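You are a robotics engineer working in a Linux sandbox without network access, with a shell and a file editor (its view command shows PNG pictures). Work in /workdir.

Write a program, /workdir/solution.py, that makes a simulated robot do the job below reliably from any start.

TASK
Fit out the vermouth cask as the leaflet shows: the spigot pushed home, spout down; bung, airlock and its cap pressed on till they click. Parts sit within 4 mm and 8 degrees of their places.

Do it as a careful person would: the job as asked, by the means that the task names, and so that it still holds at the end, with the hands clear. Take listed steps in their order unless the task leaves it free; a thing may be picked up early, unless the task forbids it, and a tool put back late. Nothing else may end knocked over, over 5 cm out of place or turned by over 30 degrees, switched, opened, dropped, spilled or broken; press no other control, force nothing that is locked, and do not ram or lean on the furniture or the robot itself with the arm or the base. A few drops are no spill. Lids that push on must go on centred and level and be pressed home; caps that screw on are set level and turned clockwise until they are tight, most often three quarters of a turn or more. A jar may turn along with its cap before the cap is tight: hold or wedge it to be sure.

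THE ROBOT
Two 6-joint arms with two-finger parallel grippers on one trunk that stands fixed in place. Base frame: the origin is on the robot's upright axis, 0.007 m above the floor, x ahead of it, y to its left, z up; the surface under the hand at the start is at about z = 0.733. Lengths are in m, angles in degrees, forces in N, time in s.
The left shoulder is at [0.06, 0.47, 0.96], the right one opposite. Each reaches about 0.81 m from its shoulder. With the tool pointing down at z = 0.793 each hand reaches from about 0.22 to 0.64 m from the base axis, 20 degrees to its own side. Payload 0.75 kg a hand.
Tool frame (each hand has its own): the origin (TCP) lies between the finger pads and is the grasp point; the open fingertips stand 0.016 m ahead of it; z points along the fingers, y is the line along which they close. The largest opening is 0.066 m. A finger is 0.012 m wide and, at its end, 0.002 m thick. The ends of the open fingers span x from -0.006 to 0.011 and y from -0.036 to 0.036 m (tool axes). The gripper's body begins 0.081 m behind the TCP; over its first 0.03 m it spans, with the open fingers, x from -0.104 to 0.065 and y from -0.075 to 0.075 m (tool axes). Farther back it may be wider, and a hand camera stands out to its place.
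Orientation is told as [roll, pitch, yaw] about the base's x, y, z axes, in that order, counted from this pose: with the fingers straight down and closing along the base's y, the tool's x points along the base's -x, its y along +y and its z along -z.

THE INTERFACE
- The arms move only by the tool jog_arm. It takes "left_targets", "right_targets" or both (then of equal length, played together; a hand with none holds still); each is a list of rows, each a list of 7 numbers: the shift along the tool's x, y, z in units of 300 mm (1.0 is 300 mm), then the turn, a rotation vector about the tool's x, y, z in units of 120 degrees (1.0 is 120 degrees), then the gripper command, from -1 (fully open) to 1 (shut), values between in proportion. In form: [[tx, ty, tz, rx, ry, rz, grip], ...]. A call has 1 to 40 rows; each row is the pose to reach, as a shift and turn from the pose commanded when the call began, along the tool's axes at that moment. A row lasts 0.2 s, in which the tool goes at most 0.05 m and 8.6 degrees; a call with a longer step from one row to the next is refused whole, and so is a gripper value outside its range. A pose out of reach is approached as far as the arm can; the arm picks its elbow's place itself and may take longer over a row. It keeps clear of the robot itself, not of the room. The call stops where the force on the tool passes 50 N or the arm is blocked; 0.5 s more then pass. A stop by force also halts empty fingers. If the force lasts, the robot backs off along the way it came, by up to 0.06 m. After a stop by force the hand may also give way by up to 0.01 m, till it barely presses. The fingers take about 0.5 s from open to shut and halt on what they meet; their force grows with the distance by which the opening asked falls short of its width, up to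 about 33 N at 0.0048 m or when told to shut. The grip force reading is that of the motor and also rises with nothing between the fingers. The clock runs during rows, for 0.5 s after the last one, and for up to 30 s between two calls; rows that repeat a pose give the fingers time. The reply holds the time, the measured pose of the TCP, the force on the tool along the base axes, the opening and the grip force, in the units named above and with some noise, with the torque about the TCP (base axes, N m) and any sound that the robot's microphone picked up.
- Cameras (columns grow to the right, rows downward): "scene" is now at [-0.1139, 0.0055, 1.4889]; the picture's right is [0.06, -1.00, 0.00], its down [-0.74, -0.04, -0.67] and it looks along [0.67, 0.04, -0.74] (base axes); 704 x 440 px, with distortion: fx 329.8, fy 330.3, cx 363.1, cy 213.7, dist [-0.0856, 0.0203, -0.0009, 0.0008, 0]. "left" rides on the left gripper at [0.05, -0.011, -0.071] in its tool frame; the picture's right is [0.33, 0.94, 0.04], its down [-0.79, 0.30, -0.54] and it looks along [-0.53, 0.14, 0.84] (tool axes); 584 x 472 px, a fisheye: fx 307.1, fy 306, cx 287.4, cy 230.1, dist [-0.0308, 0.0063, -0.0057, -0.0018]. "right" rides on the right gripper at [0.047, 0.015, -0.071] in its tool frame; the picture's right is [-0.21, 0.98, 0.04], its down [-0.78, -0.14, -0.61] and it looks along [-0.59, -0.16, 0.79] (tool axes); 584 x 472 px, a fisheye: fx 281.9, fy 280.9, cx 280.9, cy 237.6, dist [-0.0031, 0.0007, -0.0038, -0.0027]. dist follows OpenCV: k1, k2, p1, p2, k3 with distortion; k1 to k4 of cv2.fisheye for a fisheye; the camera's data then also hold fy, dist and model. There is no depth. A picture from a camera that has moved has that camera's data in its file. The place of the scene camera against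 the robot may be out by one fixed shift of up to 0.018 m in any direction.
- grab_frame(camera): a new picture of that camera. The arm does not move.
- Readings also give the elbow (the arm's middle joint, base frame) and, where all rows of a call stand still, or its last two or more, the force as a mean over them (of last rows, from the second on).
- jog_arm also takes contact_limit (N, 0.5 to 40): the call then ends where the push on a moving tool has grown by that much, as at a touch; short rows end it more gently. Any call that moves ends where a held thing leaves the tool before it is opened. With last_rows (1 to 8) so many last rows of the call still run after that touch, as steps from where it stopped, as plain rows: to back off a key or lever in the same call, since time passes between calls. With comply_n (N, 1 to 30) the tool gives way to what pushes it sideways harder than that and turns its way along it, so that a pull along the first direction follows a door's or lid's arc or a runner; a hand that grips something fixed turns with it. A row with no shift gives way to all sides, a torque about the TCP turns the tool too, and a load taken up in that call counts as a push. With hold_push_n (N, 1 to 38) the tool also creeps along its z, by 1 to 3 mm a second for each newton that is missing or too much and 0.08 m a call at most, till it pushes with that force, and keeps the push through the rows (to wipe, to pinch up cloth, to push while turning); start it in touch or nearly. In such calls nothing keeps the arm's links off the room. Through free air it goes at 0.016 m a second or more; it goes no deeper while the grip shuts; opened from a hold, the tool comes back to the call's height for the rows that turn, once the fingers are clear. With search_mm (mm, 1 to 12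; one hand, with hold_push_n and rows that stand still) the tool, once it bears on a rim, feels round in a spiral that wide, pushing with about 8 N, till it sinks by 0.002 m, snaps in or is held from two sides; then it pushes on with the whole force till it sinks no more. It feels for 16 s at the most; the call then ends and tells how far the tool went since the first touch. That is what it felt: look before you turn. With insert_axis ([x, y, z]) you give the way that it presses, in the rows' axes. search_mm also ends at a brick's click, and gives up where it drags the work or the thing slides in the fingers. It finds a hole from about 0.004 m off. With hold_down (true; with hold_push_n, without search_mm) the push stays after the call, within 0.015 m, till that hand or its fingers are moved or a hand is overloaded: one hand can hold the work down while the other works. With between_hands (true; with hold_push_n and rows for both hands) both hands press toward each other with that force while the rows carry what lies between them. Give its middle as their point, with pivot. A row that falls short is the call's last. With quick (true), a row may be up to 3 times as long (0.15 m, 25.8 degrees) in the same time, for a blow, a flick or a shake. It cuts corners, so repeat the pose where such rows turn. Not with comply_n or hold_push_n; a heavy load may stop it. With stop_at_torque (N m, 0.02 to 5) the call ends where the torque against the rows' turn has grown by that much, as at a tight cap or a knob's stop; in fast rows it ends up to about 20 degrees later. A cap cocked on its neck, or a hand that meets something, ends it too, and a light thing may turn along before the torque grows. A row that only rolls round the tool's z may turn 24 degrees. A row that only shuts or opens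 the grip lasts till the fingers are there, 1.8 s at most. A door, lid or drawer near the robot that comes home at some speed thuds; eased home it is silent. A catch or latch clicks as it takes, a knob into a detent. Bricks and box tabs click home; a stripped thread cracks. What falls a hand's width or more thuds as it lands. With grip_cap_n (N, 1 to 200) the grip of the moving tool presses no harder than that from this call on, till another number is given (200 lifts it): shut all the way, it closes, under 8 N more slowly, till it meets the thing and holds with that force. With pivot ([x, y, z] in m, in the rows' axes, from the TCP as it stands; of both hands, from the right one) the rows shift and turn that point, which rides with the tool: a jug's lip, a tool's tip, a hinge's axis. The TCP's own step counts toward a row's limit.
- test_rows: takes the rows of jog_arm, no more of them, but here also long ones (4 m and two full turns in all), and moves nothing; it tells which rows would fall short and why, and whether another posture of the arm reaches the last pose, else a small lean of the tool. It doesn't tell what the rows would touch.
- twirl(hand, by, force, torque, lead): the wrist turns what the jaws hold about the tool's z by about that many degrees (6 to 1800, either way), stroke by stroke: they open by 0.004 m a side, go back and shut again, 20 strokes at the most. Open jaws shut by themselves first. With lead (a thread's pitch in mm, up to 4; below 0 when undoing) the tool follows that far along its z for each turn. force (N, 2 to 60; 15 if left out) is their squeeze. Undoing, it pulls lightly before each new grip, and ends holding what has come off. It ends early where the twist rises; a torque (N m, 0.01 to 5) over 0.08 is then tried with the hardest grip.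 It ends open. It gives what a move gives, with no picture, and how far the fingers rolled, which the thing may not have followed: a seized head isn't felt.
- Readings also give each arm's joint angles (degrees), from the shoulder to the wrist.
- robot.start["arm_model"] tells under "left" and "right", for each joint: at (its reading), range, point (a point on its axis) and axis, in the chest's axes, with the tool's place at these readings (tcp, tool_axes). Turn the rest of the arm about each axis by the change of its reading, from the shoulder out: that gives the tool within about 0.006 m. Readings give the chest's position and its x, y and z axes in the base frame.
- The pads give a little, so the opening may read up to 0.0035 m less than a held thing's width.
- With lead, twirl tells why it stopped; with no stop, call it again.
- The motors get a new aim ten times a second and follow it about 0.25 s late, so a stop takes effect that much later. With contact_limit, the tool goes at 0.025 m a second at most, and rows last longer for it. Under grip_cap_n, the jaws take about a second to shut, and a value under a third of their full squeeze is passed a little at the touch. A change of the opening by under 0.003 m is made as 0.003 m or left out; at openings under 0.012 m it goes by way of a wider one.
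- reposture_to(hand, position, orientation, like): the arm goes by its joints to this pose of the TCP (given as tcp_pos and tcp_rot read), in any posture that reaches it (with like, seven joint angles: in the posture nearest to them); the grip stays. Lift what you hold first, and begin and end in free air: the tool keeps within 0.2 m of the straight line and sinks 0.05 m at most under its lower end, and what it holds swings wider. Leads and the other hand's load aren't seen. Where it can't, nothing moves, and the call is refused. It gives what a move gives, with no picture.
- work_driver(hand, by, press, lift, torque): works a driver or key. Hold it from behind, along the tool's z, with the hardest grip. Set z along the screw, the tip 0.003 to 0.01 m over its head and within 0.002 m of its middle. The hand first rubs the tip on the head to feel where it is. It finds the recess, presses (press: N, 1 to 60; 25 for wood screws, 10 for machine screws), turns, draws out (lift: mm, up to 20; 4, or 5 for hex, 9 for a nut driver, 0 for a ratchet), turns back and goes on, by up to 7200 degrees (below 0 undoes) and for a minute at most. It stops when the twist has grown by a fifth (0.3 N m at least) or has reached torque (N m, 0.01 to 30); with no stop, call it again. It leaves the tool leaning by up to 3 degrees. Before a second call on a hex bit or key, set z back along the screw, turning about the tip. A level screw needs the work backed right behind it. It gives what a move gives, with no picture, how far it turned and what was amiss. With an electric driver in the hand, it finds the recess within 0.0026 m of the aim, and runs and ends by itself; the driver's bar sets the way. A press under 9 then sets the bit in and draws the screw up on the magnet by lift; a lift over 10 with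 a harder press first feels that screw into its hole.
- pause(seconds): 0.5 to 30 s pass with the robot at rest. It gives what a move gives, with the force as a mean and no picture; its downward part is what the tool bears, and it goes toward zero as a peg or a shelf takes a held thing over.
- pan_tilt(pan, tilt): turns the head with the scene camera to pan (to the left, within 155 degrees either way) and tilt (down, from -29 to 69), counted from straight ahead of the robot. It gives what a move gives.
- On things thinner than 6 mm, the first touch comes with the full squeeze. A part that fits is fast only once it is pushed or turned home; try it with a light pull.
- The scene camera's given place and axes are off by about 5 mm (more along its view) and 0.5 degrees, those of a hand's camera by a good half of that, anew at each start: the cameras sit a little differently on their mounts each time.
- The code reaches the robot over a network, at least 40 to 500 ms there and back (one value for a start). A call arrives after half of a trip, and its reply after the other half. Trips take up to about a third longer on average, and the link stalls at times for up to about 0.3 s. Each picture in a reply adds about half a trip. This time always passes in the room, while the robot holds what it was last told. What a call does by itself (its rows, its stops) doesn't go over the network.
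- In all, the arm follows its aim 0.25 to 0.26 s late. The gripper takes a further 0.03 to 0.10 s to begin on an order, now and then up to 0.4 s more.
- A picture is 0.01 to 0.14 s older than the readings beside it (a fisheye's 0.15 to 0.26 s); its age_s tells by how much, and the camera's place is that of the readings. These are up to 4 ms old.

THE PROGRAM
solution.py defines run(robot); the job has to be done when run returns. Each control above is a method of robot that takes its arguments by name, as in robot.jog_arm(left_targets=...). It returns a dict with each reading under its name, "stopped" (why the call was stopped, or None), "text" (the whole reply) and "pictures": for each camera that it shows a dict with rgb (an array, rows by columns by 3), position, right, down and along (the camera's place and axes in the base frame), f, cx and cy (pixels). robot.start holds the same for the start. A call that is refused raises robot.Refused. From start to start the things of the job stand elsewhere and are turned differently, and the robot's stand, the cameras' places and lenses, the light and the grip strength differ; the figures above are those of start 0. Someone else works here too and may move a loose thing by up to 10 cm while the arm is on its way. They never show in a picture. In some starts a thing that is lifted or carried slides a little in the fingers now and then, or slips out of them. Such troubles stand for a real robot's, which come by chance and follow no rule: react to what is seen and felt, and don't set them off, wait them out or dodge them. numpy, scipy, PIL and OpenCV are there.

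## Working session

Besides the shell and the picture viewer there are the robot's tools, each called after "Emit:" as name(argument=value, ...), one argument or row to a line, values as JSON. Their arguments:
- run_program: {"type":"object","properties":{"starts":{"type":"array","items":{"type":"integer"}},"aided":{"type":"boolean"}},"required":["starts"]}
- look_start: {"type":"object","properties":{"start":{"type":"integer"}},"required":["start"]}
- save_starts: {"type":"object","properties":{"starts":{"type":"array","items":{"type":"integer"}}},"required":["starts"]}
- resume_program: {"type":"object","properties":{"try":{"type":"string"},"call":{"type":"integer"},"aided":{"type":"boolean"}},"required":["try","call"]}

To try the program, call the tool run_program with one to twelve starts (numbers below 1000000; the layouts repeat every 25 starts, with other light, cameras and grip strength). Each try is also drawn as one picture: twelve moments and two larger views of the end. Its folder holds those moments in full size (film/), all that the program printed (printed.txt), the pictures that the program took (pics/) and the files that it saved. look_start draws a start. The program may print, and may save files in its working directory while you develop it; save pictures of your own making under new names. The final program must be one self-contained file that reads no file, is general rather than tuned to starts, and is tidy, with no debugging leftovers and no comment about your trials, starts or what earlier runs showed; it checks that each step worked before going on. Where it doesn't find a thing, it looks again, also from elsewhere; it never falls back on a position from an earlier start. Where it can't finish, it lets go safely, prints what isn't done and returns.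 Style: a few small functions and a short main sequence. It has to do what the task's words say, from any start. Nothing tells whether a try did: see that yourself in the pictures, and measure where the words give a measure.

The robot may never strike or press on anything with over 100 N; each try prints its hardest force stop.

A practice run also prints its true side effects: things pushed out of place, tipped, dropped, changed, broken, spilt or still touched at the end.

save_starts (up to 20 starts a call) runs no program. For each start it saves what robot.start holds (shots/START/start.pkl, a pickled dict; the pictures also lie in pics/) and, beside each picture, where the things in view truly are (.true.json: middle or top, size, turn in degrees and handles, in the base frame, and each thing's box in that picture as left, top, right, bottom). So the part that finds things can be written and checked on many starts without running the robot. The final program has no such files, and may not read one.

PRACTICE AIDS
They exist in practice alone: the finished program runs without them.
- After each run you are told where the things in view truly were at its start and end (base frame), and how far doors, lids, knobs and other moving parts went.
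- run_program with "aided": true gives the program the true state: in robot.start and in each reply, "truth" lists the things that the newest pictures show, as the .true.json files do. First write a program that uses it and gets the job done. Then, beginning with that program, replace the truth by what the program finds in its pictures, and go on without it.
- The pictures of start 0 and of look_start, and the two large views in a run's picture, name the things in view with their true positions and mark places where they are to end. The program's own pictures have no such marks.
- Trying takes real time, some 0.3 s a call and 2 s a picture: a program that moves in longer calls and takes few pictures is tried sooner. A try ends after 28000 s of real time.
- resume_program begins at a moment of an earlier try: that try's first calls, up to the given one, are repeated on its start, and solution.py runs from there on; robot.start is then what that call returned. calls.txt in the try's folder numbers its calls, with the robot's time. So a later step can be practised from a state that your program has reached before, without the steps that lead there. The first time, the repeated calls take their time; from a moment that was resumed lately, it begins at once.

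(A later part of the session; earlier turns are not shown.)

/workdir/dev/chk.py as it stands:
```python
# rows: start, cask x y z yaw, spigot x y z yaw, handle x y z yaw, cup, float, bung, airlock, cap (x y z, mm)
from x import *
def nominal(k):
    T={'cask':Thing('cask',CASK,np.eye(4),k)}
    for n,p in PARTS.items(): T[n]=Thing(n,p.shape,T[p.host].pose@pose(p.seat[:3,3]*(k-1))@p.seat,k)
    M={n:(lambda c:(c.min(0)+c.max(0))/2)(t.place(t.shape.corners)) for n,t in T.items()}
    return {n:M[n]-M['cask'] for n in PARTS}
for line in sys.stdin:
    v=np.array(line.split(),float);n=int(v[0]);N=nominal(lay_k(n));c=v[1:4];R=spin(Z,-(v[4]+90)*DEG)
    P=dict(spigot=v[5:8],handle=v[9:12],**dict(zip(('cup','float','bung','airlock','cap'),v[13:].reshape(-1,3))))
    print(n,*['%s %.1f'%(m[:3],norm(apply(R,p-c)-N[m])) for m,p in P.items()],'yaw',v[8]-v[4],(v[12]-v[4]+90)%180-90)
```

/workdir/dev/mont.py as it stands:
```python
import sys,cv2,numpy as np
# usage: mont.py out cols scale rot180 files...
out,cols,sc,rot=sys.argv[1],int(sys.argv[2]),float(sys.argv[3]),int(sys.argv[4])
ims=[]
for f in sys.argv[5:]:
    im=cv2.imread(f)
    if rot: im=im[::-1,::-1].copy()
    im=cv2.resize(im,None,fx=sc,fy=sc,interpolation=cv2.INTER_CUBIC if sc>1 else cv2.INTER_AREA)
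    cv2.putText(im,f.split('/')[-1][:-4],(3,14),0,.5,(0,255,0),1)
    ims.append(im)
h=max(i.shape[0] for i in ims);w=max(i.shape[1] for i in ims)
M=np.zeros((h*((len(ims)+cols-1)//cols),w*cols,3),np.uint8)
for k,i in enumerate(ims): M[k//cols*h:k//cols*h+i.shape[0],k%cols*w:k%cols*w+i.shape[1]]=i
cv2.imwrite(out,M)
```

Emit:
run_program(
  starts=[1100,1101,1104,1105,1107,1109,1110,1112,1115,1117,1118,1120],
  aided=false,
)

```text
start 1100: the program ran to its end; ended at 1107 s after 538 calls; force stops 0; side effects: none; picture: runs/077_start1100/film.png
truly, at the start (base frame, m): vermouth cask middle [0.46, -0.038, 0.827], turned -94.0 degrees; wooden spigot middle [0.643, 0.281, 0.746], turned -43.0 degrees; spigot handle middle [0.407, 0.121, 0.752], turned -90.0 degrees; copper drip cup middle [0.357, 0.243, 0.746], turned 59.0 degrees; airlock float middle [0.561, -0.212, 0.758], turned -90.0 degrees; bored bung middle [0.272, -0.377, 0.746], turned -157.0 degrees; airlock body middle [0.307, -0.155, 0.752], turned 87.0 degrees; airlock cap middle [0.28, -0.238, 0.746], turned 161.0 degrees; fittings block middle [0.46, -0.346, 0.744], turned -83.0 degrees; tap rest middle [0.579, 0.169, 0.753], turned -97.0 degrees
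truly, at the end (base frame, m): vermouth cask middle [0.46, -0.04, 0.827], turned -94.0 degrees; wooden spigot middle [0.395, -0.035, 0.801], turned -94.0 degrees; spigot handle middle [0.36, -0.032, 0.822], turned 85.0 degrees; copper drip cup middle [0.361, -0.032, 0.757], turned 159.0 degrees; airlock body middle [0.504, -0.043, 0.951], turned -147.0 degrees; airlock cap middle [0.504, -0.043, 0.988], turned 70.0 degrees; fittings block middle [0.46, -0.346, 0.744], turned -83.0 degrees
Looking again, because the handle is not where it should be
Looking again, because the way is out of reach
All parts are fitted.

start 1101: the program ran to its end; ended at 740 s after 370 calls; force stops 0; side effects: none; picture: runs/077_start1101/film.png
truly, at the start (base frame, m): vermouth cask middle [0.392, 0.012, 0.834], turned -103.0 degrees; wooden spigot middle [0.397, 0.303, 0.754], turned -96.0 degrees; spigot handle middle [0.342, 0.23, 0.761], turned 36.0 degrees; copper drip cup middle [0.218, -0.342, 0.754], turned -88.0 degrees; airlock float middle [0.239, -0.222, 0.766], turned 152.0 degrees; bored bung middle [0.237, -0.063, 0.754], turned 136.0 degrees; airlock body middle [0.514, -0.171, 0.76], turned -89.0 degrees; airlock cap middle [0.502, 0.188, 0.754], turned 28.0 degrees; fittings block middle [0.406, -0.249, 0.78], turned -88.0 degrees; tap rest middle [0.437, 0.237, 0.761], turned -99.0 degrees; leaflet middle [0.657, 0.129, 0.87], turned -100.0 degrees
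truly, at the end (base frame, m): vermouth cask middle [0.392, 0.012, 0.834], turned -103.0 degrees; wooden spigot middle [0.329, 0.026, 0.808], turned -103.0 degrees; spigot handle middle [0.295, 0.034, 0.83], turned -103.0 degrees; copper drip cup middle [0.296, 0.034, 0.766], turned 49.0 degrees; airlock float middle [0.434, 0.003, 0.975], turned 55.0 degrees; bored bung middle [0.434, 0.002, 0.928], turned 48.0 degrees; airlock body middle [0.434, 0.002, 0.957], turned -88.0 degrees; airlock cap middle [0.434, 0.002, 0.993], turned 65.0 degrees; fittings block middle [0.406, -0.249, 0.78], turned -88.0 degrees; tap rest middle [0.437, 0.237, 0.761], turned -99.0 degrees
Looking again, because the spigot is not where it should be
All parts are fitted.

start 1104: the program ran to its end; ended at 787 s after 381 calls; force stops 0; side effects: none; picture: runs/077_start1104/film.png
truly, at the start (base frame, m): vermouth cask middle [0.332, 0.129, 0.832], turned -103.0 degrees; wooden spigot middle [0.266, 0.382, 0.752], turned -178.0 degrees; spigot handle middle [0.593, -0.083, 0.758], turned 102.0 degrees; copper drip cup middle [0.314, -0.15, 0.752], turned -25.0 degrees; airlock float middle [0.263, -0.045, 0.764], turned -17.0 degrees; bored bung middle [0.473, -0.242, 0.752], turned -54.0 degrees; airlock body middle [0.324, -0.266, 0.757], turned 21.0 degrees; airlock cap middle [0.22, 0.311, 0.752], turned -38.0 degrees; tap rest middle [0.338, 0.299, 0.759], turned -136.0 degrees; leaflet middle [0.601, 0.286, 0.868], turned -81.0 degrees; fittings block middle [0.477, -0.091, 0.75], turned -52.0 degrees
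truly, at the end (base frame, m): vermouth cask middle [0.332, 0.129, 0.832], turned -103.0 degrees; wooden spigot middle [0.268, 0.144, 0.806], turned -103.0 degrees; spigot handle middle [0.235, 0.152, 0.828], turned 76.0 degrees; copper drip cup middle [0.236, 0.152, 0.763], turned -119.0 degrees; airlock float middle [0.375, 0.119, 0.974], turned 11.0 degrees; bored bung middle [0.375, 0.119, 0.927], turned -89.0 degrees; airlock body middle [0.375, 0.119, 0.956], turned -92.0 degrees; airlock cap middle [0.375, 0.119, 0.993], turned 120.0 degrees; tap rest middle [0.338, 0.299, 0.759], turned -136.0 degrees; leaflet middle [0.601, 0.286, 0.868], turned -81.0 degrees
All parts are fitted.

start 1105: the program ran to its end; ended at 602 s after 294 calls; force stops 0; side effects: none; picture: runs/077_start1105/film.png
truly, at the start (base frame, m): vermouth cask middle [0.341, 0.093, 0.843], turned -81.0 degrees; wooden spigot middle [0.384, 0.251, 0.762], turned 27.0 degrees; spigot handle middle [0.293, -0.033, 0.769], turned 140.0 degrees; copper drip cup middle [0.217, 0.365, 0.762], turned -167.0 degrees; airlock float middle [0.572, -0.088, 0.774], turned 180.0 degrees; bored bung middle [0.445, -0.213, 0.762], turned -86.0 degrees; airlock body middle [0.227, -0.156, 0.768], turned 104.0 degrees; airlock cap middle [0.374, -0.153, 0.762], turned 26.0 degrees; fittings block middle [0.45, -0.092, 0.76], turned -79.0 degrees; tap rest middle [0.331, 0.349, 0.769], turned -79.0 degrees
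truly, at the end (base frame, m): vermouth cask middle [0.341, 0.093, 0.843], turned -81.0 degrees; wooden spigot middle [0.277, 0.083, 0.817], turned -81.0 degrees; spigot handle middle [0.243, 0.077, 0.838], turned 99.0 degrees; copper drip cup middle [0.244, 0.077, 0.774], turned 39.0 degrees; airlock float middle [0.385, 0.1, 0.984], turned -128.0 degrees; bored bung middle [0.384, 0.099, 0.937], turned -147.0 degrees; airlock body middle [0.384, 0.099, 0.966], turned -132.0 degrees; airlock cap middle [0.384, 0.099, 1.003], turned 57.0 degrees; tap rest middle [0.331, 0.349, 0.769], turned -79.0 degrees; leaflet middle [0.553, 0.363, 0.878], turned -81.0 degrees
All parts are fitted.

start 1107: the program ran to its end; ended at 609 s after 302 calls; force stops 0; side effects: none; picture: runs/077_start1107/film.png
truly, at the start (base frame, m): vermouth cask middle [0.347, 0.111, 0.834], turned -98.0 degrees; wooden spigot middle [0.295, 0.347, 0.744], turned 77.0 degrees; spigot handle middle [0.38, -0.244, 0.751], turned 113.0 degrees; copper drip cup middle [0.253, 0.361, 0.744], turned -138.0 degrees; airlock float middle [0.344, -0.281, 0.757], turned 62.0 degrees; bored bung middle [0.227, -0.215, 0.744], turned -169.0 degrees; airlock body middle [0.42, -0.023, 0.75], turned -42.0 degrees; airlock cap middle [0.321, -0.148, 0.744], turned 80.0 degrees; fittings block middle [0.456, -0.173, 0.742], turned -91.0 degrees
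truly, at the end (base frame, m): vermouth cask middle [0.347, 0.111, 0.834], turned -98.0 degrees; wooden spigot middle [0.275, 0.122, 0.805], turned -98.0 degrees; spigot handle middle [0.237, 0.127, 0.829], turned -98.0 degrees; copper drip cup middle [0.238, 0.128, 0.757], turned 82.0 degrees; airlock float middle [0.397, 0.103, 0.992], turned 34.0 degrees; bored bung middle [0.395, 0.104, 0.94], turned 67.0 degrees; airlock body middle [0.395, 0.104, 0.972], turned -113.0 degrees; airlock cap middle [0.395, 0.104, 1.013], turned 138.0 degrees; tap rest middle [0.446, 0.333, 0.752], turned -57.0 degrees
All parts are fitted.

start 1109: the program ran to its end; ended at 828 s after 381 calls; force stops 0; side effects: none; picture: runs/077_start1109/film.png
truly, at the start (base frame, m): vermouth cask middle [0.44, 0.154, 0.836], turned -105.0 degrees; wooden spigot middle [0.543, 0.284, 0.754], turned -119.0 degrees; spigot handle middle [0.249, -0.203, 0.757], turned -159.0 degrees; copper drip cup middle [0.333, 0.411, 0.75], turned -108.0 degrees; airlock float middle [0.337, -0.006, 0.763], turned 57.0 degrees; bored bung middle [0.395, 0.008, 0.75], turned -102.0 degrees; airlock body middle [0.236, -0.066, 0.756], turned 121.0 degrees; airlock cap middle [0.547, 0.011, 0.75], turned -51.0 degrees; fittings block middle [0.494, -0.175, 0.748], turned -122.0 degrees; tap rest middle [0.495, 0.318, 0.758], turned -107.0 degrees
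truly, at the end (base frame, m): vermouth cask middle [0.44, 0.154, 0.836], turned -105.0 degrees; wooden spigot middle [0.373, 0.172, 0.808], turned -105.0 degrees; spigot handle middle [0.338, 0.181, 0.831], turned 76.0 degrees; copper drip cup middle [0.338, 0.181, 0.762], turned -2.0 degrees; airlock float middle [0.484, 0.141, 0.987], turned 86.0 degrees; bored bung middle [0.485, 0.142, 0.937], turned -123.0 degrees; airlock body middle [0.485, 0.142, 0.967], turned 97.0 degrees; airlock cap middle [0.485, 0.142, 1.006], turned 87.0 degrees; tap rest middle [0.495, 0.318, 0.758], turned -107.0 degrees
Looking again, because the cup is not where it should be
All parts are fitted.

start 1110: the program ran to its end; ended at 784 s after 334 calls; force stops 0; side effects: none; picture: runs/077_start1110/film.png
truly, at the start (base frame, m): vermouth cask middle [0.492, 0.091, 0.84], turned -89.0 degrees; wooden spigot middle [0.495, 0.357, 0.755], turned -85.0 degrees; spigot handle middle [0.31, -0.222, 0.762], turned -18.0 degrees; copper drip cup middle [0.506, 0.265, 0.755], turned -20.0 degrees; airlock float middle [0.418, -0.108, 0.767], turned -38.0 degrees; bored bung middle [0.334, -0.121, 0.755], turned 137.0 degrees; airlock body middle [0.249, -0.212, 0.761], turned 66.0 degrees; airlock cap middle [0.657, -0.174, 0.755], turned -177.0 degrees; fittings block middle [0.541, -0.211, 0.753], turned -79.0 degrees
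truly, at the end (base frame, m): vermouth cask middle [0.491, 0.093, 0.84], turned -89.0 degrees; wooden spigot middle [0.421, 0.092, 0.813], turned -89.0 degrees; spigot handle middle [0.385, 0.091, 0.835], turned -92.0 degrees; copper drip cup middle [0.385, 0.092, 0.767], turned 86.0 degrees; airlock float middle [0.538, 0.092, 0.991], turned -40.0 degrees; bored bung middle [0.537, 0.093, 0.941], turned 165.0 degrees; airlock body middle [0.537, 0.093, 0.971], turned -110.0 degrees; airlock cap middle [0.537, 0.093, 1.011], turned -109.0 degrees
All parts are fitted.

start 1112: the program ran to its end; ended at 800 s after 344 calls; force stops 1, the hardest at 50 N; side effects: none; picture: runs/077_start1112/film.png
truly, at the start (base frame, m): vermouth cask middle [0.381, 0.04, 0.837], turned -79.0 degrees; wooden spigot middle [0.43, 0.296, 0.76], turned -34.0 degrees; spigot handle middle [0.274, -0.223, 0.758], turned 65.0 degrees; copper drip cup middle [0.286, 0.324, 0.751], turned -38.0 degrees; airlock float middle [0.349, -0.216, 0.764], turned -45.0 degrees; bored bung middle [0.54, -0.1, 0.751], turned 3.0 degrees; airlock body middle [0.333, -0.091, 0.757], turned -179.0 degrees; airlock cap middle [0.529, -0.331, 0.751], turned -108.0 degrees; tap rest middle [0.489, 0.225, 0.759], turned -92.0 degrees; fittings block middle [0.476, -0.225, 0.749], turned -112.0 degrees
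truly, at the end (base frame, m): vermouth cask middle [0.382, 0.041, 0.837], turned -80.0 degrees; wooden spigot middle [0.314, 0.028, 0.81], turned -80.0 degrees; spigot handle middle [0.278, 0.021, 0.832], turned -81.0 degrees; copper drip cup middle [0.279, 0.022, 0.764], turned -150.0 degrees; airlock float middle [0.428, 0.05, 0.989], turned 21.0 degrees; bored bung middle [0.428, 0.049, 0.939], turned -1.0 degrees; airlock body middle [0.428, 0.049, 0.969], turned -177.0 degrees; airlock cap middle [0.428, 0.049, 1.009], turned -141.0 degrees; fittings block middle [0.476, -0.225, 0.749], turned -112.0 degrees; tap rest middle [0.489, 0.225, 0.759], turned -92.0 degrees
All parts are fitted.

start 1115: the program ran to its end; ended at 814 s after 341 calls; force stops 0; side effects: none; picture: runs/077_start1115/film.png
truly, at the start (base frame, m): vermouth cask middle [0.406, 0.202, 0.833], turned -72.0 degrees; wooden spigot middle [0.352, 0.351, 0.752], turned -36.0 degrees; spigot handle middle [0.414, 0.094, 0.759], turned 125.0 degrees; copper drip cup middle [0.284, 0.459, 0.752], turned -103.0 degrees; airlock float middle [0.632, -0.082, 0.764], turned -140.0 degrees; bored bung middle [0.48, -0.164, 0.752], turned 180.0 degrees; airlock body middle [0.296, -0.048, 0.758], turned 174.0 degrees; airlock cap middle [0.386, -0.128, 0.752], turned -120.0 degrees; fittings block middle [0.504, -0.043, 0.75], turned -62.0 degrees
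truly, at the end (base frame, m): vermouth cask middle [0.406, 0.202, 0.833], turned -72.0 degrees; wooden spigot middle [0.344, 0.181, 0.807], turned -71.0 degrees; spigot handle middle [0.311, 0.171, 0.828], turned 110.0 degrees; copper drip cup middle [0.311, 0.171, 0.764], turned 131.0 degrees; airlock float middle [0.449, 0.216, 0.975], turned -20.0 degrees; bored bung middle [0.447, 0.216, 0.928], turned -100.0 degrees; airlock body middle [0.447, 0.216, 0.957], turned 116.0 degrees; airlock cap middle [0.447, 0.216, 0.994], turned -52.0 degrees; tap rest middle [0.415, 0.459, 0.759], turned -29.0 degrees
All parts are fitted.

start 1117: the program ran to its end; ended at 743 s after 326 calls; force stops 0; side effects: none; picture: runs/077_start1117/film.png
truly, at the start (base frame, m): vermouth cask middle [0.411, 0.058, 0.851], turned -79.0 degrees; wooden spigot middle [0.565, 0.242, 0.759], turned -44.0 degrees; spigot handle middle [0.435, -0.205, 0.767], turned 51.0 degrees; copper drip cup middle [0.303, 0.215, 0.76], turned 32.0 degrees; airlock float middle [0.395, -0.293, 0.773], turned -138.0 degrees; bored bung middle [0.349, -0.213, 0.76], turned 68.0 degrees; airlock body middle [0.315, -0.083, 0.766], turned 45.0 degrees; airlock cap middle [0.493, -0.067, 0.76], turned 30.0 degrees; fittings block middle [0.53, -0.219, 0.757], turned 97.0 degrees; tap rest middle [0.411, 0.27, 0.768], turned -108.0 degrees
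truly, at the end (base frame, m): vermouth cask middle [0.411, 0.056, 0.851], turned -79.0 degrees; wooden spigot middle [0.338, 0.041, 0.821], turned -79.0 degrees; spigot handle middle [0.3, 0.033, 0.846], turned 101.0 degrees; copper drip cup middle [0.301, 0.035, 0.773], turned -146.0 degrees; airlock float middle [0.459, 0.066, 1.012], turned -160.0 degrees; bored bung middle [0.459, 0.066, 0.958], turned -7.0 degrees; airlock body middle [0.459, 0.066, 0.991], turned -88.0 degrees; airlock cap middle [0.459, 0.066, 1.033], turned 2.0 degrees; tap rest middle [0.411, 0.27, 0.768], turned -108.0 degrees
All parts are fitted.

start 1118: the program ran to its end; ended at 923 s after 431 calls; force stops 0; side effects: none; picture: runs/077_start1118/film.png
truly, at the start (base frame, m): vermouth cask middle [0.397, -0.001, 0.839], turned -105.0 degrees; wooden spigot middle [0.558, 0.16, 0.753], turned -101.0 degrees; spigot handle middle [0.323, -0.2, 0.76], turned 22.0 degrees; copper drip cup middle [0.304, 0.171, 0.753], turned 22.0 degrees; airlock float middle [0.424, -0.119, 0.765], turned -146.0 degrees; bored bung middle [0.197, -0.172, 0.753], turned 79.0 degrees; airlock body middle [0.374, -0.383, 0.759], turned 126.0 degrees; airlock cap middle [0.266, -0.296, 0.753], turned -159.0 degrees; tap rest middle [0.438, 0.254, 0.76], turned -147.0 degrees; fittings block middle [0.428, -0.254, 0.751], turned -136.0 degrees
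truly, at the end (base frame, m): vermouth cask middle [0.397, -0.001, 0.839], turned -105.0 degrees; wooden spigot middle [0.329, 0.016, 0.811], turned -105.0 degrees; spigot handle middle [0.293, 0.026, 0.834], turned -106.0 degrees; copper drip cup middle [0.294, 0.027, 0.765], turned 169.0 degrees; airlock float middle [0.442, -0.014, 0.99], turned 175.0 degrees; bored bung middle [0.442, -0.013, 0.94], turned -74.0 degrees; airlock body middle [0.442, -0.013, 0.97], turned -161.0 degrees; airlock cap middle [0.442, -0.013, 1.01], turned 109.0 degrees; fittings block middle [0.428, -0.254, 0.751], turned -136.0 degrees; tap rest middle [0.438, 0.254, 0.76], turned -147.0 degrees
Looking again, because the handle is not where it should be
All parts are fitted.

start 1120: the program ran to its end; ended at 745 s after 316 calls; force stops 0; side effects: none; picture: runs/077_start1120/film.png
truly, at the start (base frame, m): vermouth cask middle [0.393, 0.057, 0.837], turned -94.0 degrees; wooden spigot middle [0.321, 0.315, 0.748], turned 117.0 degrees; spigot handle middle [0.525, -0.132, 0.755], turned -19.0 degrees; copper drip cup middle [0.337, -0.216, 0.748], turned 145.0 degrees; airlock float middle [0.372, -0.102, 0.761], turned -106.0 degrees; bored bung middle [0.351, -0.292, 0.748], turned 86.0 degrees; airlock body middle [0.299, -0.113, 0.754], turned -142.0 degrees; airlock cap middle [0.523, 0.218, 0.748], turned 86.0 degrees; fittings block middle [0.443, -0.179, 0.746], turned -94.0 degrees; tap rest middle [0.423, 0.247, 0.756], turned -127.0 degrees
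truly, at the end (base frame, m): vermouth cask middle [0.395, 0.055, 0.837], turned -93.0 degrees; wooden spigot middle [0.323, 0.059, 0.808], turned -93.0 degrees; spigot handle middle [0.284, 0.061, 0.832], turned -94.0 degrees; copper drip cup middle [0.285, 0.061, 0.761], turned 174.0 degrees; airlock float middle [0.444, 0.052, 0.994], turned -55.0 degrees; bored bung middle [0.443, 0.052, 0.942], turned 83.0 degrees; airlock body middle [0.443, 0.052, 0.974], turned -100.0 degrees; airlock cap middle [0.443, 0.052, 1.015], turned 155.0 degrees; tap rest middle [0.423, 0.247, 0.756], turned -127.0 degrees; fittings block middle [0.443, -0.179, 0.746], turned -94.0 degrees
All parts are fitted.
```

```bash
cd /workdir/dev; cat > e077.txt <<'E'
1100 460 -40 827 -94 395 -35 801 -94 360 -32 822 85 361 -32 757 504 -43 969 504 -43 922 504 -43 951 504 -43 988
1101 392 12 834 -103 329 26 808 -103 295 34 830 -103 296 34 766 434 3 975 434 2 928 434 2 957 434 2 993
1104 332 129 832 -103 268 144 806 -103 235 152 828 76 236 152 763 375 119 974 375 119 927 375 119 956 375 119 993
1105 341 93 843 -81 277 83 817 -81 243 77 838 99 244 77 774 385 100 984 384 99 937 384 99 966 384 99 1003
1107 347 111 834 -98 275 122 805 -98 237 127 829 -98 238 128 757 397 103 992 395 104 940 395 104 972 395 104 1013
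1109 440 154 836 -105 373 172 808 -105 338 181 831 76 338 181 762 484 141 987 485 142 937 485 142 967 485 142 1006
1110 491 93 840 -89 421 92 813 -89 385 91 835 -92 385 92 767 538 92 991 537 93 941 537 93 971 537 93 1011
1112 382 41 837 -80 314 28 810 -80 278 21 832 -81 279 22 764 428 50 989 428 49 939 428 49 969 428 49 1009
1115 406 202 833 -72 344 181 807 -71 311 171 828 110 311 171 764 449 216 975 447 216 928 447 216 957 447 216 994
1117 411 56 851 -79 338 41 821 -79 300 33 846 101 301 35 773 459 66 1012 459 66 958 459 66 991 459 66 1033
1118 397 -1 839 -105 329 16 811 -105 293 26 834 -106 294 27 765 442 -14 990 442 -13 940 442 -13 970 442 -13 1010
1120 395 55 837 -93 323 59 808 -93 284 61 832 -94 285 61 761 444 52 994 443 52 942 443 52 974 443 52 1015
E
python chk.py < e077.txt; ls ../runs/077_start1100/pics | tail -30; ls ../runs/077_start1100/film
```

```text
1100 spi 1.9 han 3.7 cup 1.3 flo 0.9 bun 0.3 air 0.8 cap 0.9 yaw 0.0 -1.0
1101 spi 2.0 han 2.9 cup 0.9 flo 2.1 bun 0.5 air 1.7 cap 1.4 yaw 0.0 0.0
1104 spi 1.5 han 2.6 cup 0.8 flo 1.4 bun 0.5 air 1.3 cap 1.5 yaw 0.0 -1.0
1105 spi 1.9 han 3.6 cup 0.7 flo 1.5 bun 0.8 air 1.1 cap 1.5 yaw 0.0 0.0
1107 spi 2.1 han 3.4 cup 1.7 flo 2.5 bun 0.5 air 1.2 cap 1.3 yaw 0.0 0.0
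1109 spi 2.1 han 3.5 cup 1.0 flo 2.1 bun 0.5 air 0.7 cap 0.7 yaw 0.0 1.0
1110 spi 1.0 han 3.5 cup 1.6 flo 2.7 bun 1.1 air 1.2 cap 2.1 yaw 0.0 -3.0
1112 spi 1.8 han 3.8 cup 1.1 flo 2.4 bun 1.1 air 1.3 cap 2.1 yaw 0.0 -1.0
1115 spi 1.8 han 3.5 cup 0.9 flo 1.6 bun 0.8 air 1.1 cap 1.2 yaw 1.0 2.0
1117 spi 2.4 han 3.7 cup 0.4 flo 1.8 bun 0.9 air 1.2 cap 1.5 yaw 0.0 0.0
1118 spi 2.2 han 3.9 cup 1.7 flo 1.6 bun 0.1 air 0.2 cap 1.1 yaw 0.0 -1.0
1120 spi 2.1 han 3.6 cup 1.0 flo 1.7 bun 0.6 air 1.3 cap 1.7 yaw 0.0 -1.0
503_right.json
503_right.png
515_right.json
515_right.png
520_right.json
520_right.png
529_right.json
529_right.png
531_right.json
531_right.png
537_right.json
537_right.png
543_right.json
543_right.png
548_right.json
548_right.png
558_right.json
558_right.png
561_right.json
561_right.png
565_right.json
565_right.png
567_right.json
567_right.png
573_right.json
573_right.png
583_right.json
583_right.png
588_right.json
588_right.png
00_0s.png
01_44s.png
02_66s.png
03_105s.png
04_186s.png
05_263s.png
06_329s.png
07_454s.png
08_655s.png
09_859s.png
10_953s.png
11_1107s.png
```

View /workdir/runs/077_start1100/film.png

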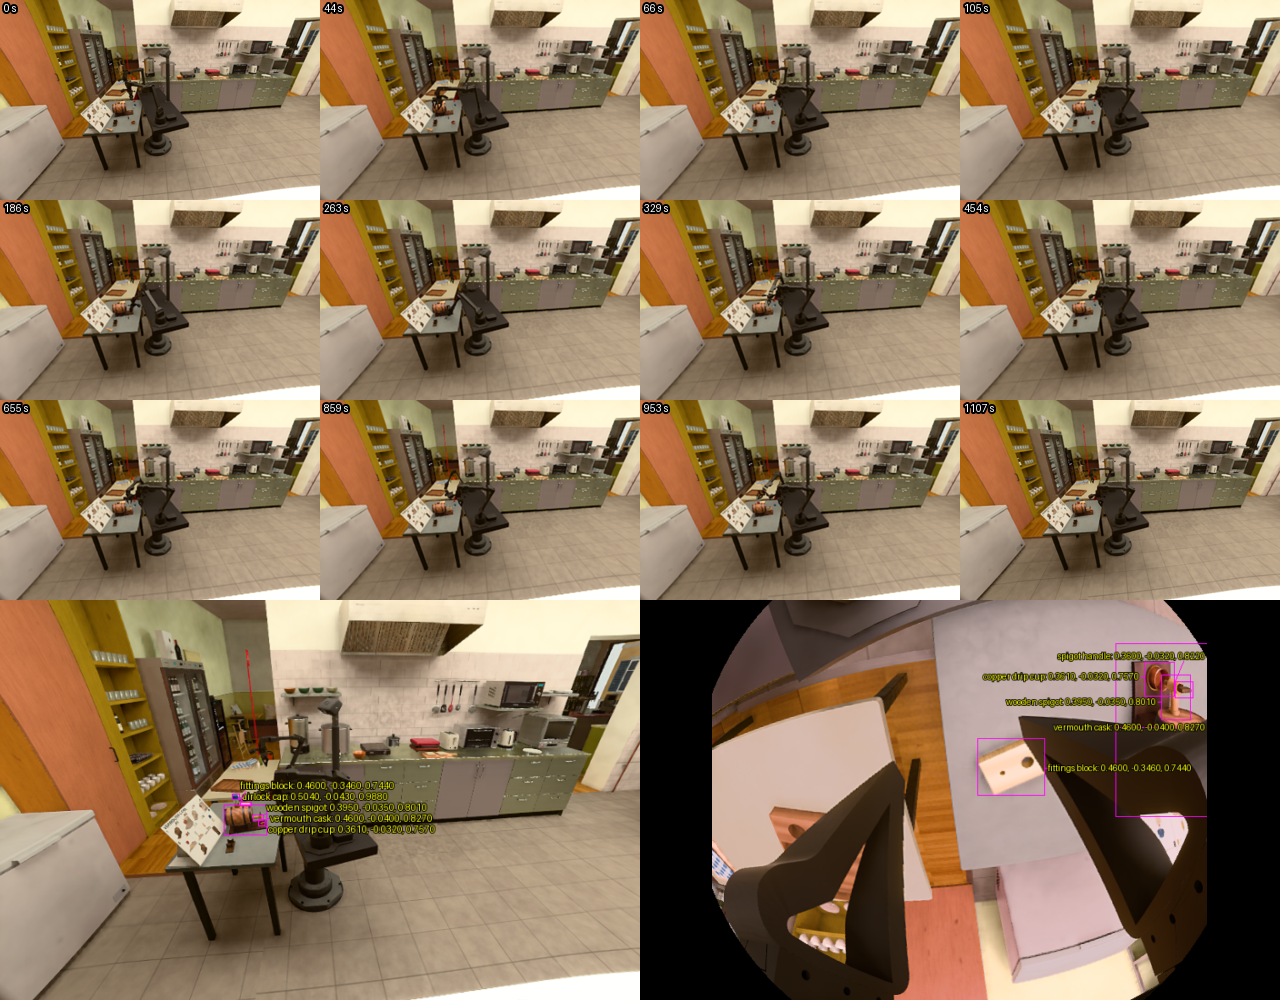

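```bash
cd /workdir/runs/077_start1100/pics; python /workdir/dev/mont.py /tmp/m.png 3 0.75 0 537_right.png 543_right.png 561_right.png 573_right.png 583_right.png 588_right.png
```

```text
(no output)
```

View /tmp/m.png

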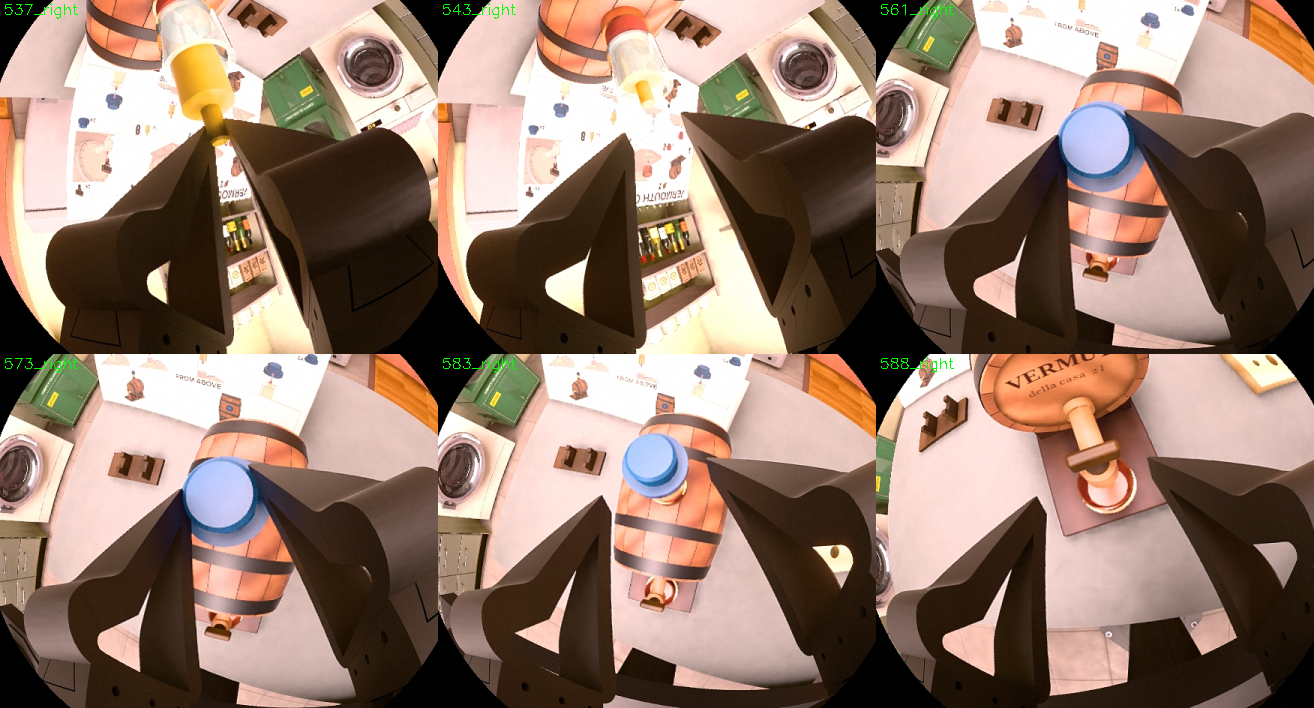

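Emit:
run_program(
  starts=[1102,1103,1106,1108,1111,1113,1114,1119,1121,1122,1123,1124],
  aided=false,
)

```text
start 1102: the program ran to its end; ended at 739 s after 361 calls; force stops 0; side effects: none; picture: runs/078_start1102/film.png
truly, at the start (base frame, m): 
truly, at the end (base frame, m): 
Looking again, because the cup is not where it should be
All parts are fitted.

start 1103: the program ran to its end; ended at 956 s after 427 calls; force stops 0; side effects: none; picture: runs/078_start1103/film.png
truly, at the start (base frame, m): vermouth cask middle [0.459, 0.182, 0.828], turned -109.0 degrees; wooden spigot middle [0.434, 0.372, 0.746], turned 56.0 degrees; spigot handle middle [0.256, -0.026, 0.753], turned 122.0 degrees; copper drip cup middle [0.605, 0.345, 0.746], turned -3.0 degrees; airlock float middle [0.366, 0.027, 0.758], turned 120.0 degrees; bored bung middle [0.447, -0.264, 0.746], turned 168.0 degrees; airlock body middle [0.48, 0.03, 0.752], turned 131.0 degrees; airlock cap middle [0.347, -0.155, 0.746], turned 153.0 degrees; fittings block middle [0.496, -0.154, 0.744], turned -65.0 degrees
truly, at the end (base frame, m): vermouth cask middle [0.475, 0.175, 0.828], turned -109.0 degrees; wooden spigot middle [0.412, 0.197, 0.801], turned -109.0 degrees; spigot handle middle [0.379, 0.208, 0.823], turned -110.0 degrees; copper drip cup middle [0.379, 0.208, 0.758], turned -2.0 degrees; airlock float middle [0.517, 0.161, 0.971], turned 167.0 degrees; bored bung middle [0.517, 0.161, 0.924], turned 71.0 degrees; airlock body middle [0.517, 0.161, 0.952], turned -162.0 degrees; airlock cap middle [0.517, 0.161, 0.99], turned 137.0 degrees; tap rest middle [0.525, 0.323, 0.753], turned -100.0 degrees
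Looking again, because the left hand missed the spigot
All parts are fitted.

start 1106: the program ran to its end; ended at 565 s after 291 calls; force stops 0; side effects: none; picture: runs/078_start1106/film.png
truly, at the start (base frame, m): vermouth cask middle [0.379, 0.101, 0.836], turned -87.0 degrees; wooden spigot middle [0.444, 0.379, 0.746], turned 79.0 degrees; spigot handle middle [0.271, -0.229, 0.754], turned 108.0 degrees; copper drip cup middle [0.327, -0.047, 0.746], turned 138.0 degrees; airlock float middle [0.569, -0.174, 0.759], turned -72.0 degrees; bored bung middle [0.535, -0.108, 0.746], turned -137.0 degrees; airlock body middle [0.428, -0.255, 0.757], turned -118.0 degrees; airlock cap middle [0.315, 0.241, 0.746], turned 0.0 degrees; fittings block middle [0.441, -0.144, 0.744], turned -85.0 degrees
truly, at the end (base frame, m): vermouth cask middle [0.379, 0.101, 0.836], turned -87.0 degrees; wooden spigot middle [0.306, 0.098, 0.807], turned -87.0 degrees; spigot handle middle [0.268, 0.096, 0.831], turned -86.0 degrees; copper drip cup middle [0.269, 0.096, 0.759], turned 153.0 degrees; airlock float middle [0.428, 0.104, 0.993], turned -3.0 degrees; bored bung middle [0.427, 0.104, 0.941], turned -87.0 degrees; airlock body middle [0.427, 0.104, 0.973], turned -83.0 degrees; airlock cap middle [0.427, 0.104, 1.014], turned 45.0 degrees; tap rest middle [0.366, 0.382, 0.754], turned -70.0 degrees
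All parts are fitted.

start 1108: the program ran to its end; ended at 2112 s after 862 calls; force stops 0; side effects: none; picture: runs/078_start1108/film.png
truly, at the start (base frame, m): vermouth cask middle [0.405, 0.203, 0.84], turned -91.0 degrees; wooden spigot middle [0.504, 0.491, 0.749], turned -39.0 degrees; spigot handle middle [0.289, -0.095, 0.756], turned -59.0 degrees; copper drip cup middle [0.325, 0.411, 0.749], turned -138.0 degrees; airlock float middle [0.371, 0.069, 0.762], turned -144.0 degrees; bored bung middle [0.431, -0.207, 0.749], turned 3.0 degrees; airlock body middle [0.593, 0.025, 0.755], turned 49.0 degrees; airlock cap middle [0.366, -0.214, 0.749], turned -87.0 degrees; fittings block middle [0.497, -0.112, 0.747], turned -45.0 degrees; tap rest middle [0.418, 0.379, 0.757], turned -136.0 degrees
truly, at the end (base frame, m): vermouth cask middle [0.405, 0.203, 0.84], turned -91.0 degrees; wooden spigot middle [0.331, 0.204, 0.811], turned -91.0 degrees; spigot handle middle [0.292, 0.205, 0.835], turned -89.0 degrees; copper drip cup middle [0.292, 0.206, 0.762], turned 101.0 degrees; airlock float middle [0.371, 0.069, 0.762], turned -144.0 degrees; bored bung middle [0.454, 0.202, 0.948], turned -1.0 degrees; airlock body middle [0.637, 0.003, 0.757], turned 143.0 degrees; airlock cap middle [0.366, -0.214, 0.749], turned -87.0 degrees; tap rest middle [0.418, 0.379, 0.757], turned -136.0 degrees
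Looking again, because the cask was not found
Looking again, because the cask was not found
Looking again, because the cask was not found
Looking again, because the cask was not found
Looking again, because the cask was not found
Looking again, because stopped in row 8 (left hand): the held thing left the tool; the commanded pose is now the measured one
Looking again, because the cask was not found
Looking again, because the cask was not found
Looking again, because the cask was not found
Looking again, because the cask was not found
Looking again, because no hand can take the airlock to its seat
Looking again, because the cask was not found
Not fitted: airlock, float, cap

start 1111: the program ran to its end; ended at 820 s after 374 calls; force stops 0; side effects: none; picture: runs/078_start1111/film.png
truly, at the start (base frame, m): vermouth cask middle [0.394, 0.13, 0.833], turned -70.0 degrees; wooden spigot middle [0.409, 0.277, 0.75], turned -150.0 degrees; spigot handle middle [0.474, -0.044, 0.757], turned 176.0 degrees; copper drip cup middle [0.237, 0.408, 0.75], turned 155.0 degrees; airlock float middle [0.363, -0.057, 0.762], turned 43.0 degrees; bored bung middle [0.61, -0.171, 0.75], turned 125.0 degrees; airlock cap middle [0.406, -0.211, 0.75], turned -89.0 degrees; tap rest middle [0.311, 0.349, 0.757], turned -99.0 degrees; leaflet middle [0.524, 0.431, 0.873], turned -58.0 degrees
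truly, at the end (base frame, m): vermouth cask middle [0.401, 0.128, 0.833], turned -70.0 degrees; wooden spigot middle [0.337, 0.104, 0.806], turned -70.0 degrees; spigot handle middle [0.304, 0.092, 0.829], turned 111.0 degrees; copper drip cup middle [0.304, 0.093, 0.762], turned 8.0 degrees; airlock float middle [0.443, 0.142, 0.98], turned 62.0 degrees; bored bung middle [0.443, 0.143, 0.932], turned 114.0 degrees; airlock body middle [0.443, 0.143, 0.961], turned 122.0 degrees; airlock cap middle [0.443, 0.143, 1.0], turned -97.0 degrees; tap rest middle [0.311, 0.349, 0.757], turned -99.0 degrees; leaflet middle [0.524, 0.431, 0.873], turned -58.0 degrees
All parts are fitted.

start 1113: the program ran to its end; ended at 1184 s after 471 calls; force stops 0; side effects: none; picture: runs/078_start1113/film.png
truly, at the start (base frame, m): vermouth cask middle [0.426, 0.184, 0.838], turned -95.0 degrees; wooden spigot middle [0.502, 0.359, 0.75], turned 84.0 degrees; spigot handle middle [0.559, -0.174, 0.757], turned 12.0 degrees; copper drip cup middle [0.25, 0.43, 0.75], turned -131.0 degrees; airlock float middle [0.614, 0.116, 0.763], turned -139.0 degrees; bored bung middle [0.441, 0.012, 0.75], turned -49.0 degrees; airlock body middle [0.452, -0.067, 0.756], turned 125.0 degrees; airlock cap middle [0.33, 0.02, 0.75], turned 37.0 degrees; fittings block middle [0.559, -0.051, 0.748], turned -78.0 degrees; tap rest middle [0.444, 0.432, 0.758], turned -85.0 degrees
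truly, at the end (base frame, m): vermouth cask middle [0.423, 0.182, 0.838], turned -96.0 degrees; wooden spigot middle [0.352, 0.189, 0.81], turned -96.0 degrees; spigot handle middle [0.314, 0.193, 0.833], turned 86.0 degrees; copper drip cup middle [0.315, 0.194, 0.763], turned 71.0 degrees; airlock float middle [0.47, 0.178, 0.994], turned -97.0 degrees; bored bung middle [0.471, 0.177, 0.942], turned -112.0 degrees; airlock body middle [0.471, 0.177, 0.973], turned -121.0 degrees; airlock cap middle [0.471, 0.177, 1.014], turned 5.0 degrees; tap rest middle [0.444, 0.435, 0.758], turned -84.0 degrees
Looking again, because stopped in row 6 (left hand): the held thing left the tool; the commanded pose is now the measured one
Looking again, because the airlock was not found
All parts are fitted.

start 1114: the program ran to its end; ended at 814 s after 376 calls; force stops 0; side effects: none; picture: runs/078_start1114/film.png
truly, at the start (base frame, m): vermouth cask middle [0.347, 0.046, 0.837], turned 180.0 degrees; wooden spigot middle [0.382, 0.346, 0.756], turned 167.0 degrees; spigot handle middle [0.32, -0.237, 0.763], turned 3.0 degrees; copper drip cup middle [0.273, 0.309, 0.756], turned 9.0 degrees; airlock float middle [0.613, -0.064, 0.768], turned -93.0 degrees; bored bung middle [0.203, -0.276, 0.756], turned -91.0 degrees; airlock body middle [0.498, -0.016, 0.762], turned -50.0 degrees; airlock cap middle [0.295, -0.307, 0.756], turned -60.0 degrees; fittings block middle [0.419, -0.267, 0.782], turned -151.0 degrees; tap rest middle [0.486, 0.225, 0.763], turned -90.0 degrees; leaflet middle [0.684, 0.194, 0.873], turned -99.0 degrees
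truly, at the end (base frame, m): vermouth cask middle [0.347, 0.046, 0.837], turned 180.0 degrees; wooden spigot middle [0.347, 0.112, 0.811], turned 180.0 degrees; spigot handle middle [0.348, 0.146, 0.832], turned 180.0 degrees; copper drip cup middle [0.348, 0.144, 0.768], turned 2.0 degrees; airlock float middle [0.347, 0.002, 0.98], turned -81.0 degrees; bored bung middle [0.347, 0.002, 0.933], turned 91.0 degrees; airlock body middle [0.347, 0.002, 0.961], turned -176.0 degrees; airlock cap middle [0.347, 0.002, 0.999], turned 33.0 degrees; fittings block middle [0.419, -0.267, 0.782], turned -151.0 degrees; tap rest middle [0.486, 0.225, 0.763], turned -90.0 degrees
Looking again, because the cup is not where it should be
All parts are fitted.

start 1119: the program ran to its end; ended at 760 s after 309 calls; force stops 0; side effects: none; picture: runs/078_start1119/film.png
truly, at the start (base frame, m): vermouth cask middle [0.35, 0.024, 0.833], turned -82.0 degrees; wooden spigot middle [0.453, 0.142, 0.748], turned -147.0 degrees; spigot handle middle [0.284, -0.142, 0.755], turned 63.0 degrees; copper drip cup middle [0.25, 0.198, 0.749], turned -85.0 degrees; airlock float middle [0.348, -0.085, 0.761], turned -145.0 degrees; bored bung middle [0.33, -0.191, 0.748], turned -179.0 degrees; airlock body middle [0.315, -0.255, 0.754], turned -157.0 degrees; airlock cap middle [0.464, -0.306, 0.748], turned -95.0 degrees; tap rest middle [0.375, 0.274, 0.756], turned -133.0 degrees; leaflet middle [0.602, 0.309, 0.877], turned -80.0 degrees; fittings block middle [0.476, -0.166, 0.746], turned -101.0 degrees
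truly, at the end (base frame, m): vermouth cask middle [0.35, 0.023, 0.833], turned -82.0 degrees; wooden spigot middle [0.282, 0.014, 0.806], turned -82.0 degrees; spigot handle middle [0.246, 0.01, 0.828], turned 97.0 degrees; copper drip cup middle [0.247, 0.01, 0.761], turned 107.0 degrees; airlock float middle [0.395, 0.029, 0.981], turned 167.0 degrees; bored bung middle [0.395, 0.029, 0.932], turned -90.0 degrees; airlock body middle [0.395, 0.029, 0.962], turned -106.0 degrees; airlock cap middle [0.395, 0.029, 1.001], turned -130.0 degrees; tap rest middle [0.375, 0.274, 0.756], turned -133.0 degrees; leaflet middle [0.602, 0.309, 0.877], turned -80.0 degrees
All parts are fitted.

start 1121: the program ran to its end; ended at 834 s after 322 calls; force stops 0; side effects: none; picture: runs/078_start1121/film.png
truly, at the start (base frame, m): vermouth cask middle [0.347, 0.179, 0.841], turned -88.0 degrees; wooden spigot middle [0.372, 0.506, 0.755], turned 3.0 degrees; spigot handle middle [0.573, -0.202, 0.762], turned -164.0 degrees; copper drip cup middle [0.458, 0.318, 0.755], turned 137.0 degrees; airlock float middle [0.376, -0.187, 0.768], turned 104.0 degrees; bored bung middle [0.33, 0.044, 0.755], turned -56.0 degrees; airlock body middle [0.255, -0.14, 0.761], turned -38.0 degrees; airlock cap middle [0.594, 0.071, 0.755], turned -128.0 degrees; fittings block middle [0.481, -0.045, 0.782], turned -110.0 degrees; tap rest middle [0.365, 0.353, 0.763], turned -79.0 degrees
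truly, at the end (base frame, m): vermouth cask middle [0.347, 0.179, 0.841], turned -88.0 degrees; wooden spigot middle [0.277, 0.177, 0.813], turned -88.0 degrees; spigot handle middle [0.241, 0.176, 0.836], turned -88.0 degrees; copper drip cup middle [0.243, 0.175, 0.767], turned -150.0 degrees; airlock float middle [0.394, 0.179, 0.992], turned 160.0 degrees; bored bung middle [0.393, 0.18, 0.942], turned -164.0 degrees; airlock body middle [0.393, 0.18, 0.972], turned -113.0 degrees; airlock cap middle [0.393, 0.18, 1.012], turned 14.0 degrees; tap rest middle [0.365, 0.353, 0.763], turned -79.0 degrees; leaflet middle [0.628, 0.376, 0.885], turned -81.0 degrees
All parts are fitted.

start 1122: the program ran to its end; ended at 822 s after 349 calls; force stops 0; side effects: none; picture: runs/078_start1122/film.png
truly, at the start (base frame, m): vermouth cask middle [0.481, 0.104, 0.845], turned -87.0 degrees; wooden spigot middle [0.633, 0.427, 0.757], turned -72.0 degrees; spigot handle middle [0.467, -0.001, 0.766], turned -129.0 degrees; copper drip cup middle [0.439, -0.087, 0.759], turned 122.0 degrees; airlock float middle [0.358, -0.025, 0.772], turned -179.0 degrees; bored bung middle [0.507, -0.27, 0.759], turned -176.0 degrees; airlock body middle [0.358, -0.098, 0.765], turned -100.0 degrees; airlock cap middle [0.384, 0.32, 0.759], turned 96.0 degrees; fittings block middle [0.558, -0.126, 0.757], turned -79.0 degrees
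truly, at the end (base frame, m): vermouth cask middle [0.482, 0.104, 0.845], turned -87.0 degrees; wooden spigot middle [0.413, 0.101, 0.817], turned -87.0 degrees; spigot handle middle [0.376, 0.099, 0.84], turned -86.0 degrees; copper drip cup middle [0.376, 0.099, 0.771], turned 63.0 degrees; airlock float middle [0.529, 0.107, 0.997], turned 155.0 degrees; bored bung middle [0.529, 0.107, 0.947], turned 153.0 degrees; airlock body middle [0.529, 0.107, 0.977], turned -125.0 degrees; airlock cap middle [0.529, 0.107, 1.017], turned 147.0 degrees
Looking again, because the cask is not where it was
All parts are fitted.

start 1123: the program ran to its end; ended at 988 s after 402 calls; force stops 0; side effects: none; picture: runs/078_start1123/film.png
truly, at the start (base frame, m): vermouth cask middle [0.462, 0.053, 0.838], turned -91.0 degrees; wooden spigot middle [0.566, 0.146, 0.764], turned 103.0 degrees; spigot handle middle [0.448, -0.117, 0.763], turned 94.0 degrees; copper drip cup middle [0.503, -0.073, 0.757], turned -63.0 degrees; airlock float middle [0.374, -0.32, 0.768], turned 31.0 degrees; bored bung middle [0.389, -0.173, 0.756], turned -1.0 degrees; airlock body middle [0.637, -0.082, 0.762], turned 133.0 degrees; airlock cap middle [0.33, 0.171, 0.756], turned 48.0 degrees; fittings block middle [0.526, -0.218, 0.754], turned -84.0 degrees; tap rest middle [0.523, 0.294, 0.763], turned -81.0 degrees; leaflet middle [0.723, 0.211, 0.871], turned -85.0 degrees
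truly, at the end (base frame, m): vermouth cask middle [0.464, 0.047, 0.838], turned -91.0 degrees; wooden spigot middle [0.398, 0.048, 0.811], turned -91.0 degrees; spigot handle middle [0.363, 0.048, 0.833], turned 91.0 degrees; copper drip cup middle [0.363, 0.048, 0.768], turned -95.0 degrees; airlock float middle [0.508, 0.047, 0.981], turned 118.0 degrees; bored bung middle [0.508, 0.046, 0.933], turned -96.0 degrees; airlock body middle [0.508, 0.046, 0.962], turned -104.0 degrees; airlock cap middle [0.508, 0.046, 0.999], turned 96.0 degrees; tap rest middle [0.523, 0.294, 0.763], turned -81.0 degrees
All parts are fitted.

start 1124: the program ran to its end; ended at 943 s after 366 calls; force stops 0; side effects: none; picture: runs/078_start1124/film.png
truly, at the start (base frame, m): vermouth cask middle [0.409, 0.057, 0.838], turned -102.0 degrees; wooden spigot middle [0.38, 0.15, 0.757], turned 179.0 degrees; spigot handle middle [0.316, -0.124, 0.764], turned -13.0 degrees; copper drip cup middle [0.518, 0.236, 0.758], turned 57.0 degrees; airlock float middle [0.37, -0.1, 0.769], turned 75.0 degrees; bored bung middle [0.457, -0.062, 0.757], turned -99.0 degrees; airlock body middle [0.298, -0.28, 0.763], turned -72.0 degrees; airlock cap middle [0.407, -0.305, 0.757], turned -156.0 degrees; fittings block middle [0.428, -0.181, 0.783], turned -96.0 degrees; tap rest middle [0.422, 0.32, 0.765], turned -45.0 degrees
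truly, at the end (base frame, m): vermouth cask middle [0.409, 0.056, 0.838], turned -102.0 degrees; wooden spigot middle [0.345, 0.07, 0.812], turned -102.0 degrees; spigot handle middle [0.312, 0.076, 0.833], turned -100.0 degrees; copper drip cup middle [0.312, 0.076, 0.769], turned 50.0 degrees; airlock float middle [0.453, 0.046, 0.979], turned 125.0 degrees; bored bung middle [0.452, 0.048, 0.932], turned -150.0 degrees; airlock body middle [0.452, 0.048, 0.961], turned -112.0 degrees; airlock cap middle [0.452, 0.048, 0.998], turned 168.0 degrees; tap rest middle [0.422, 0.32, 0.765], turned -45.0 degrees; fittings block middle [0.427, -0.181, 0.783], turned -96.0 degrees
Looking again, because the right hand missed the bung
All parts are fitted.
```

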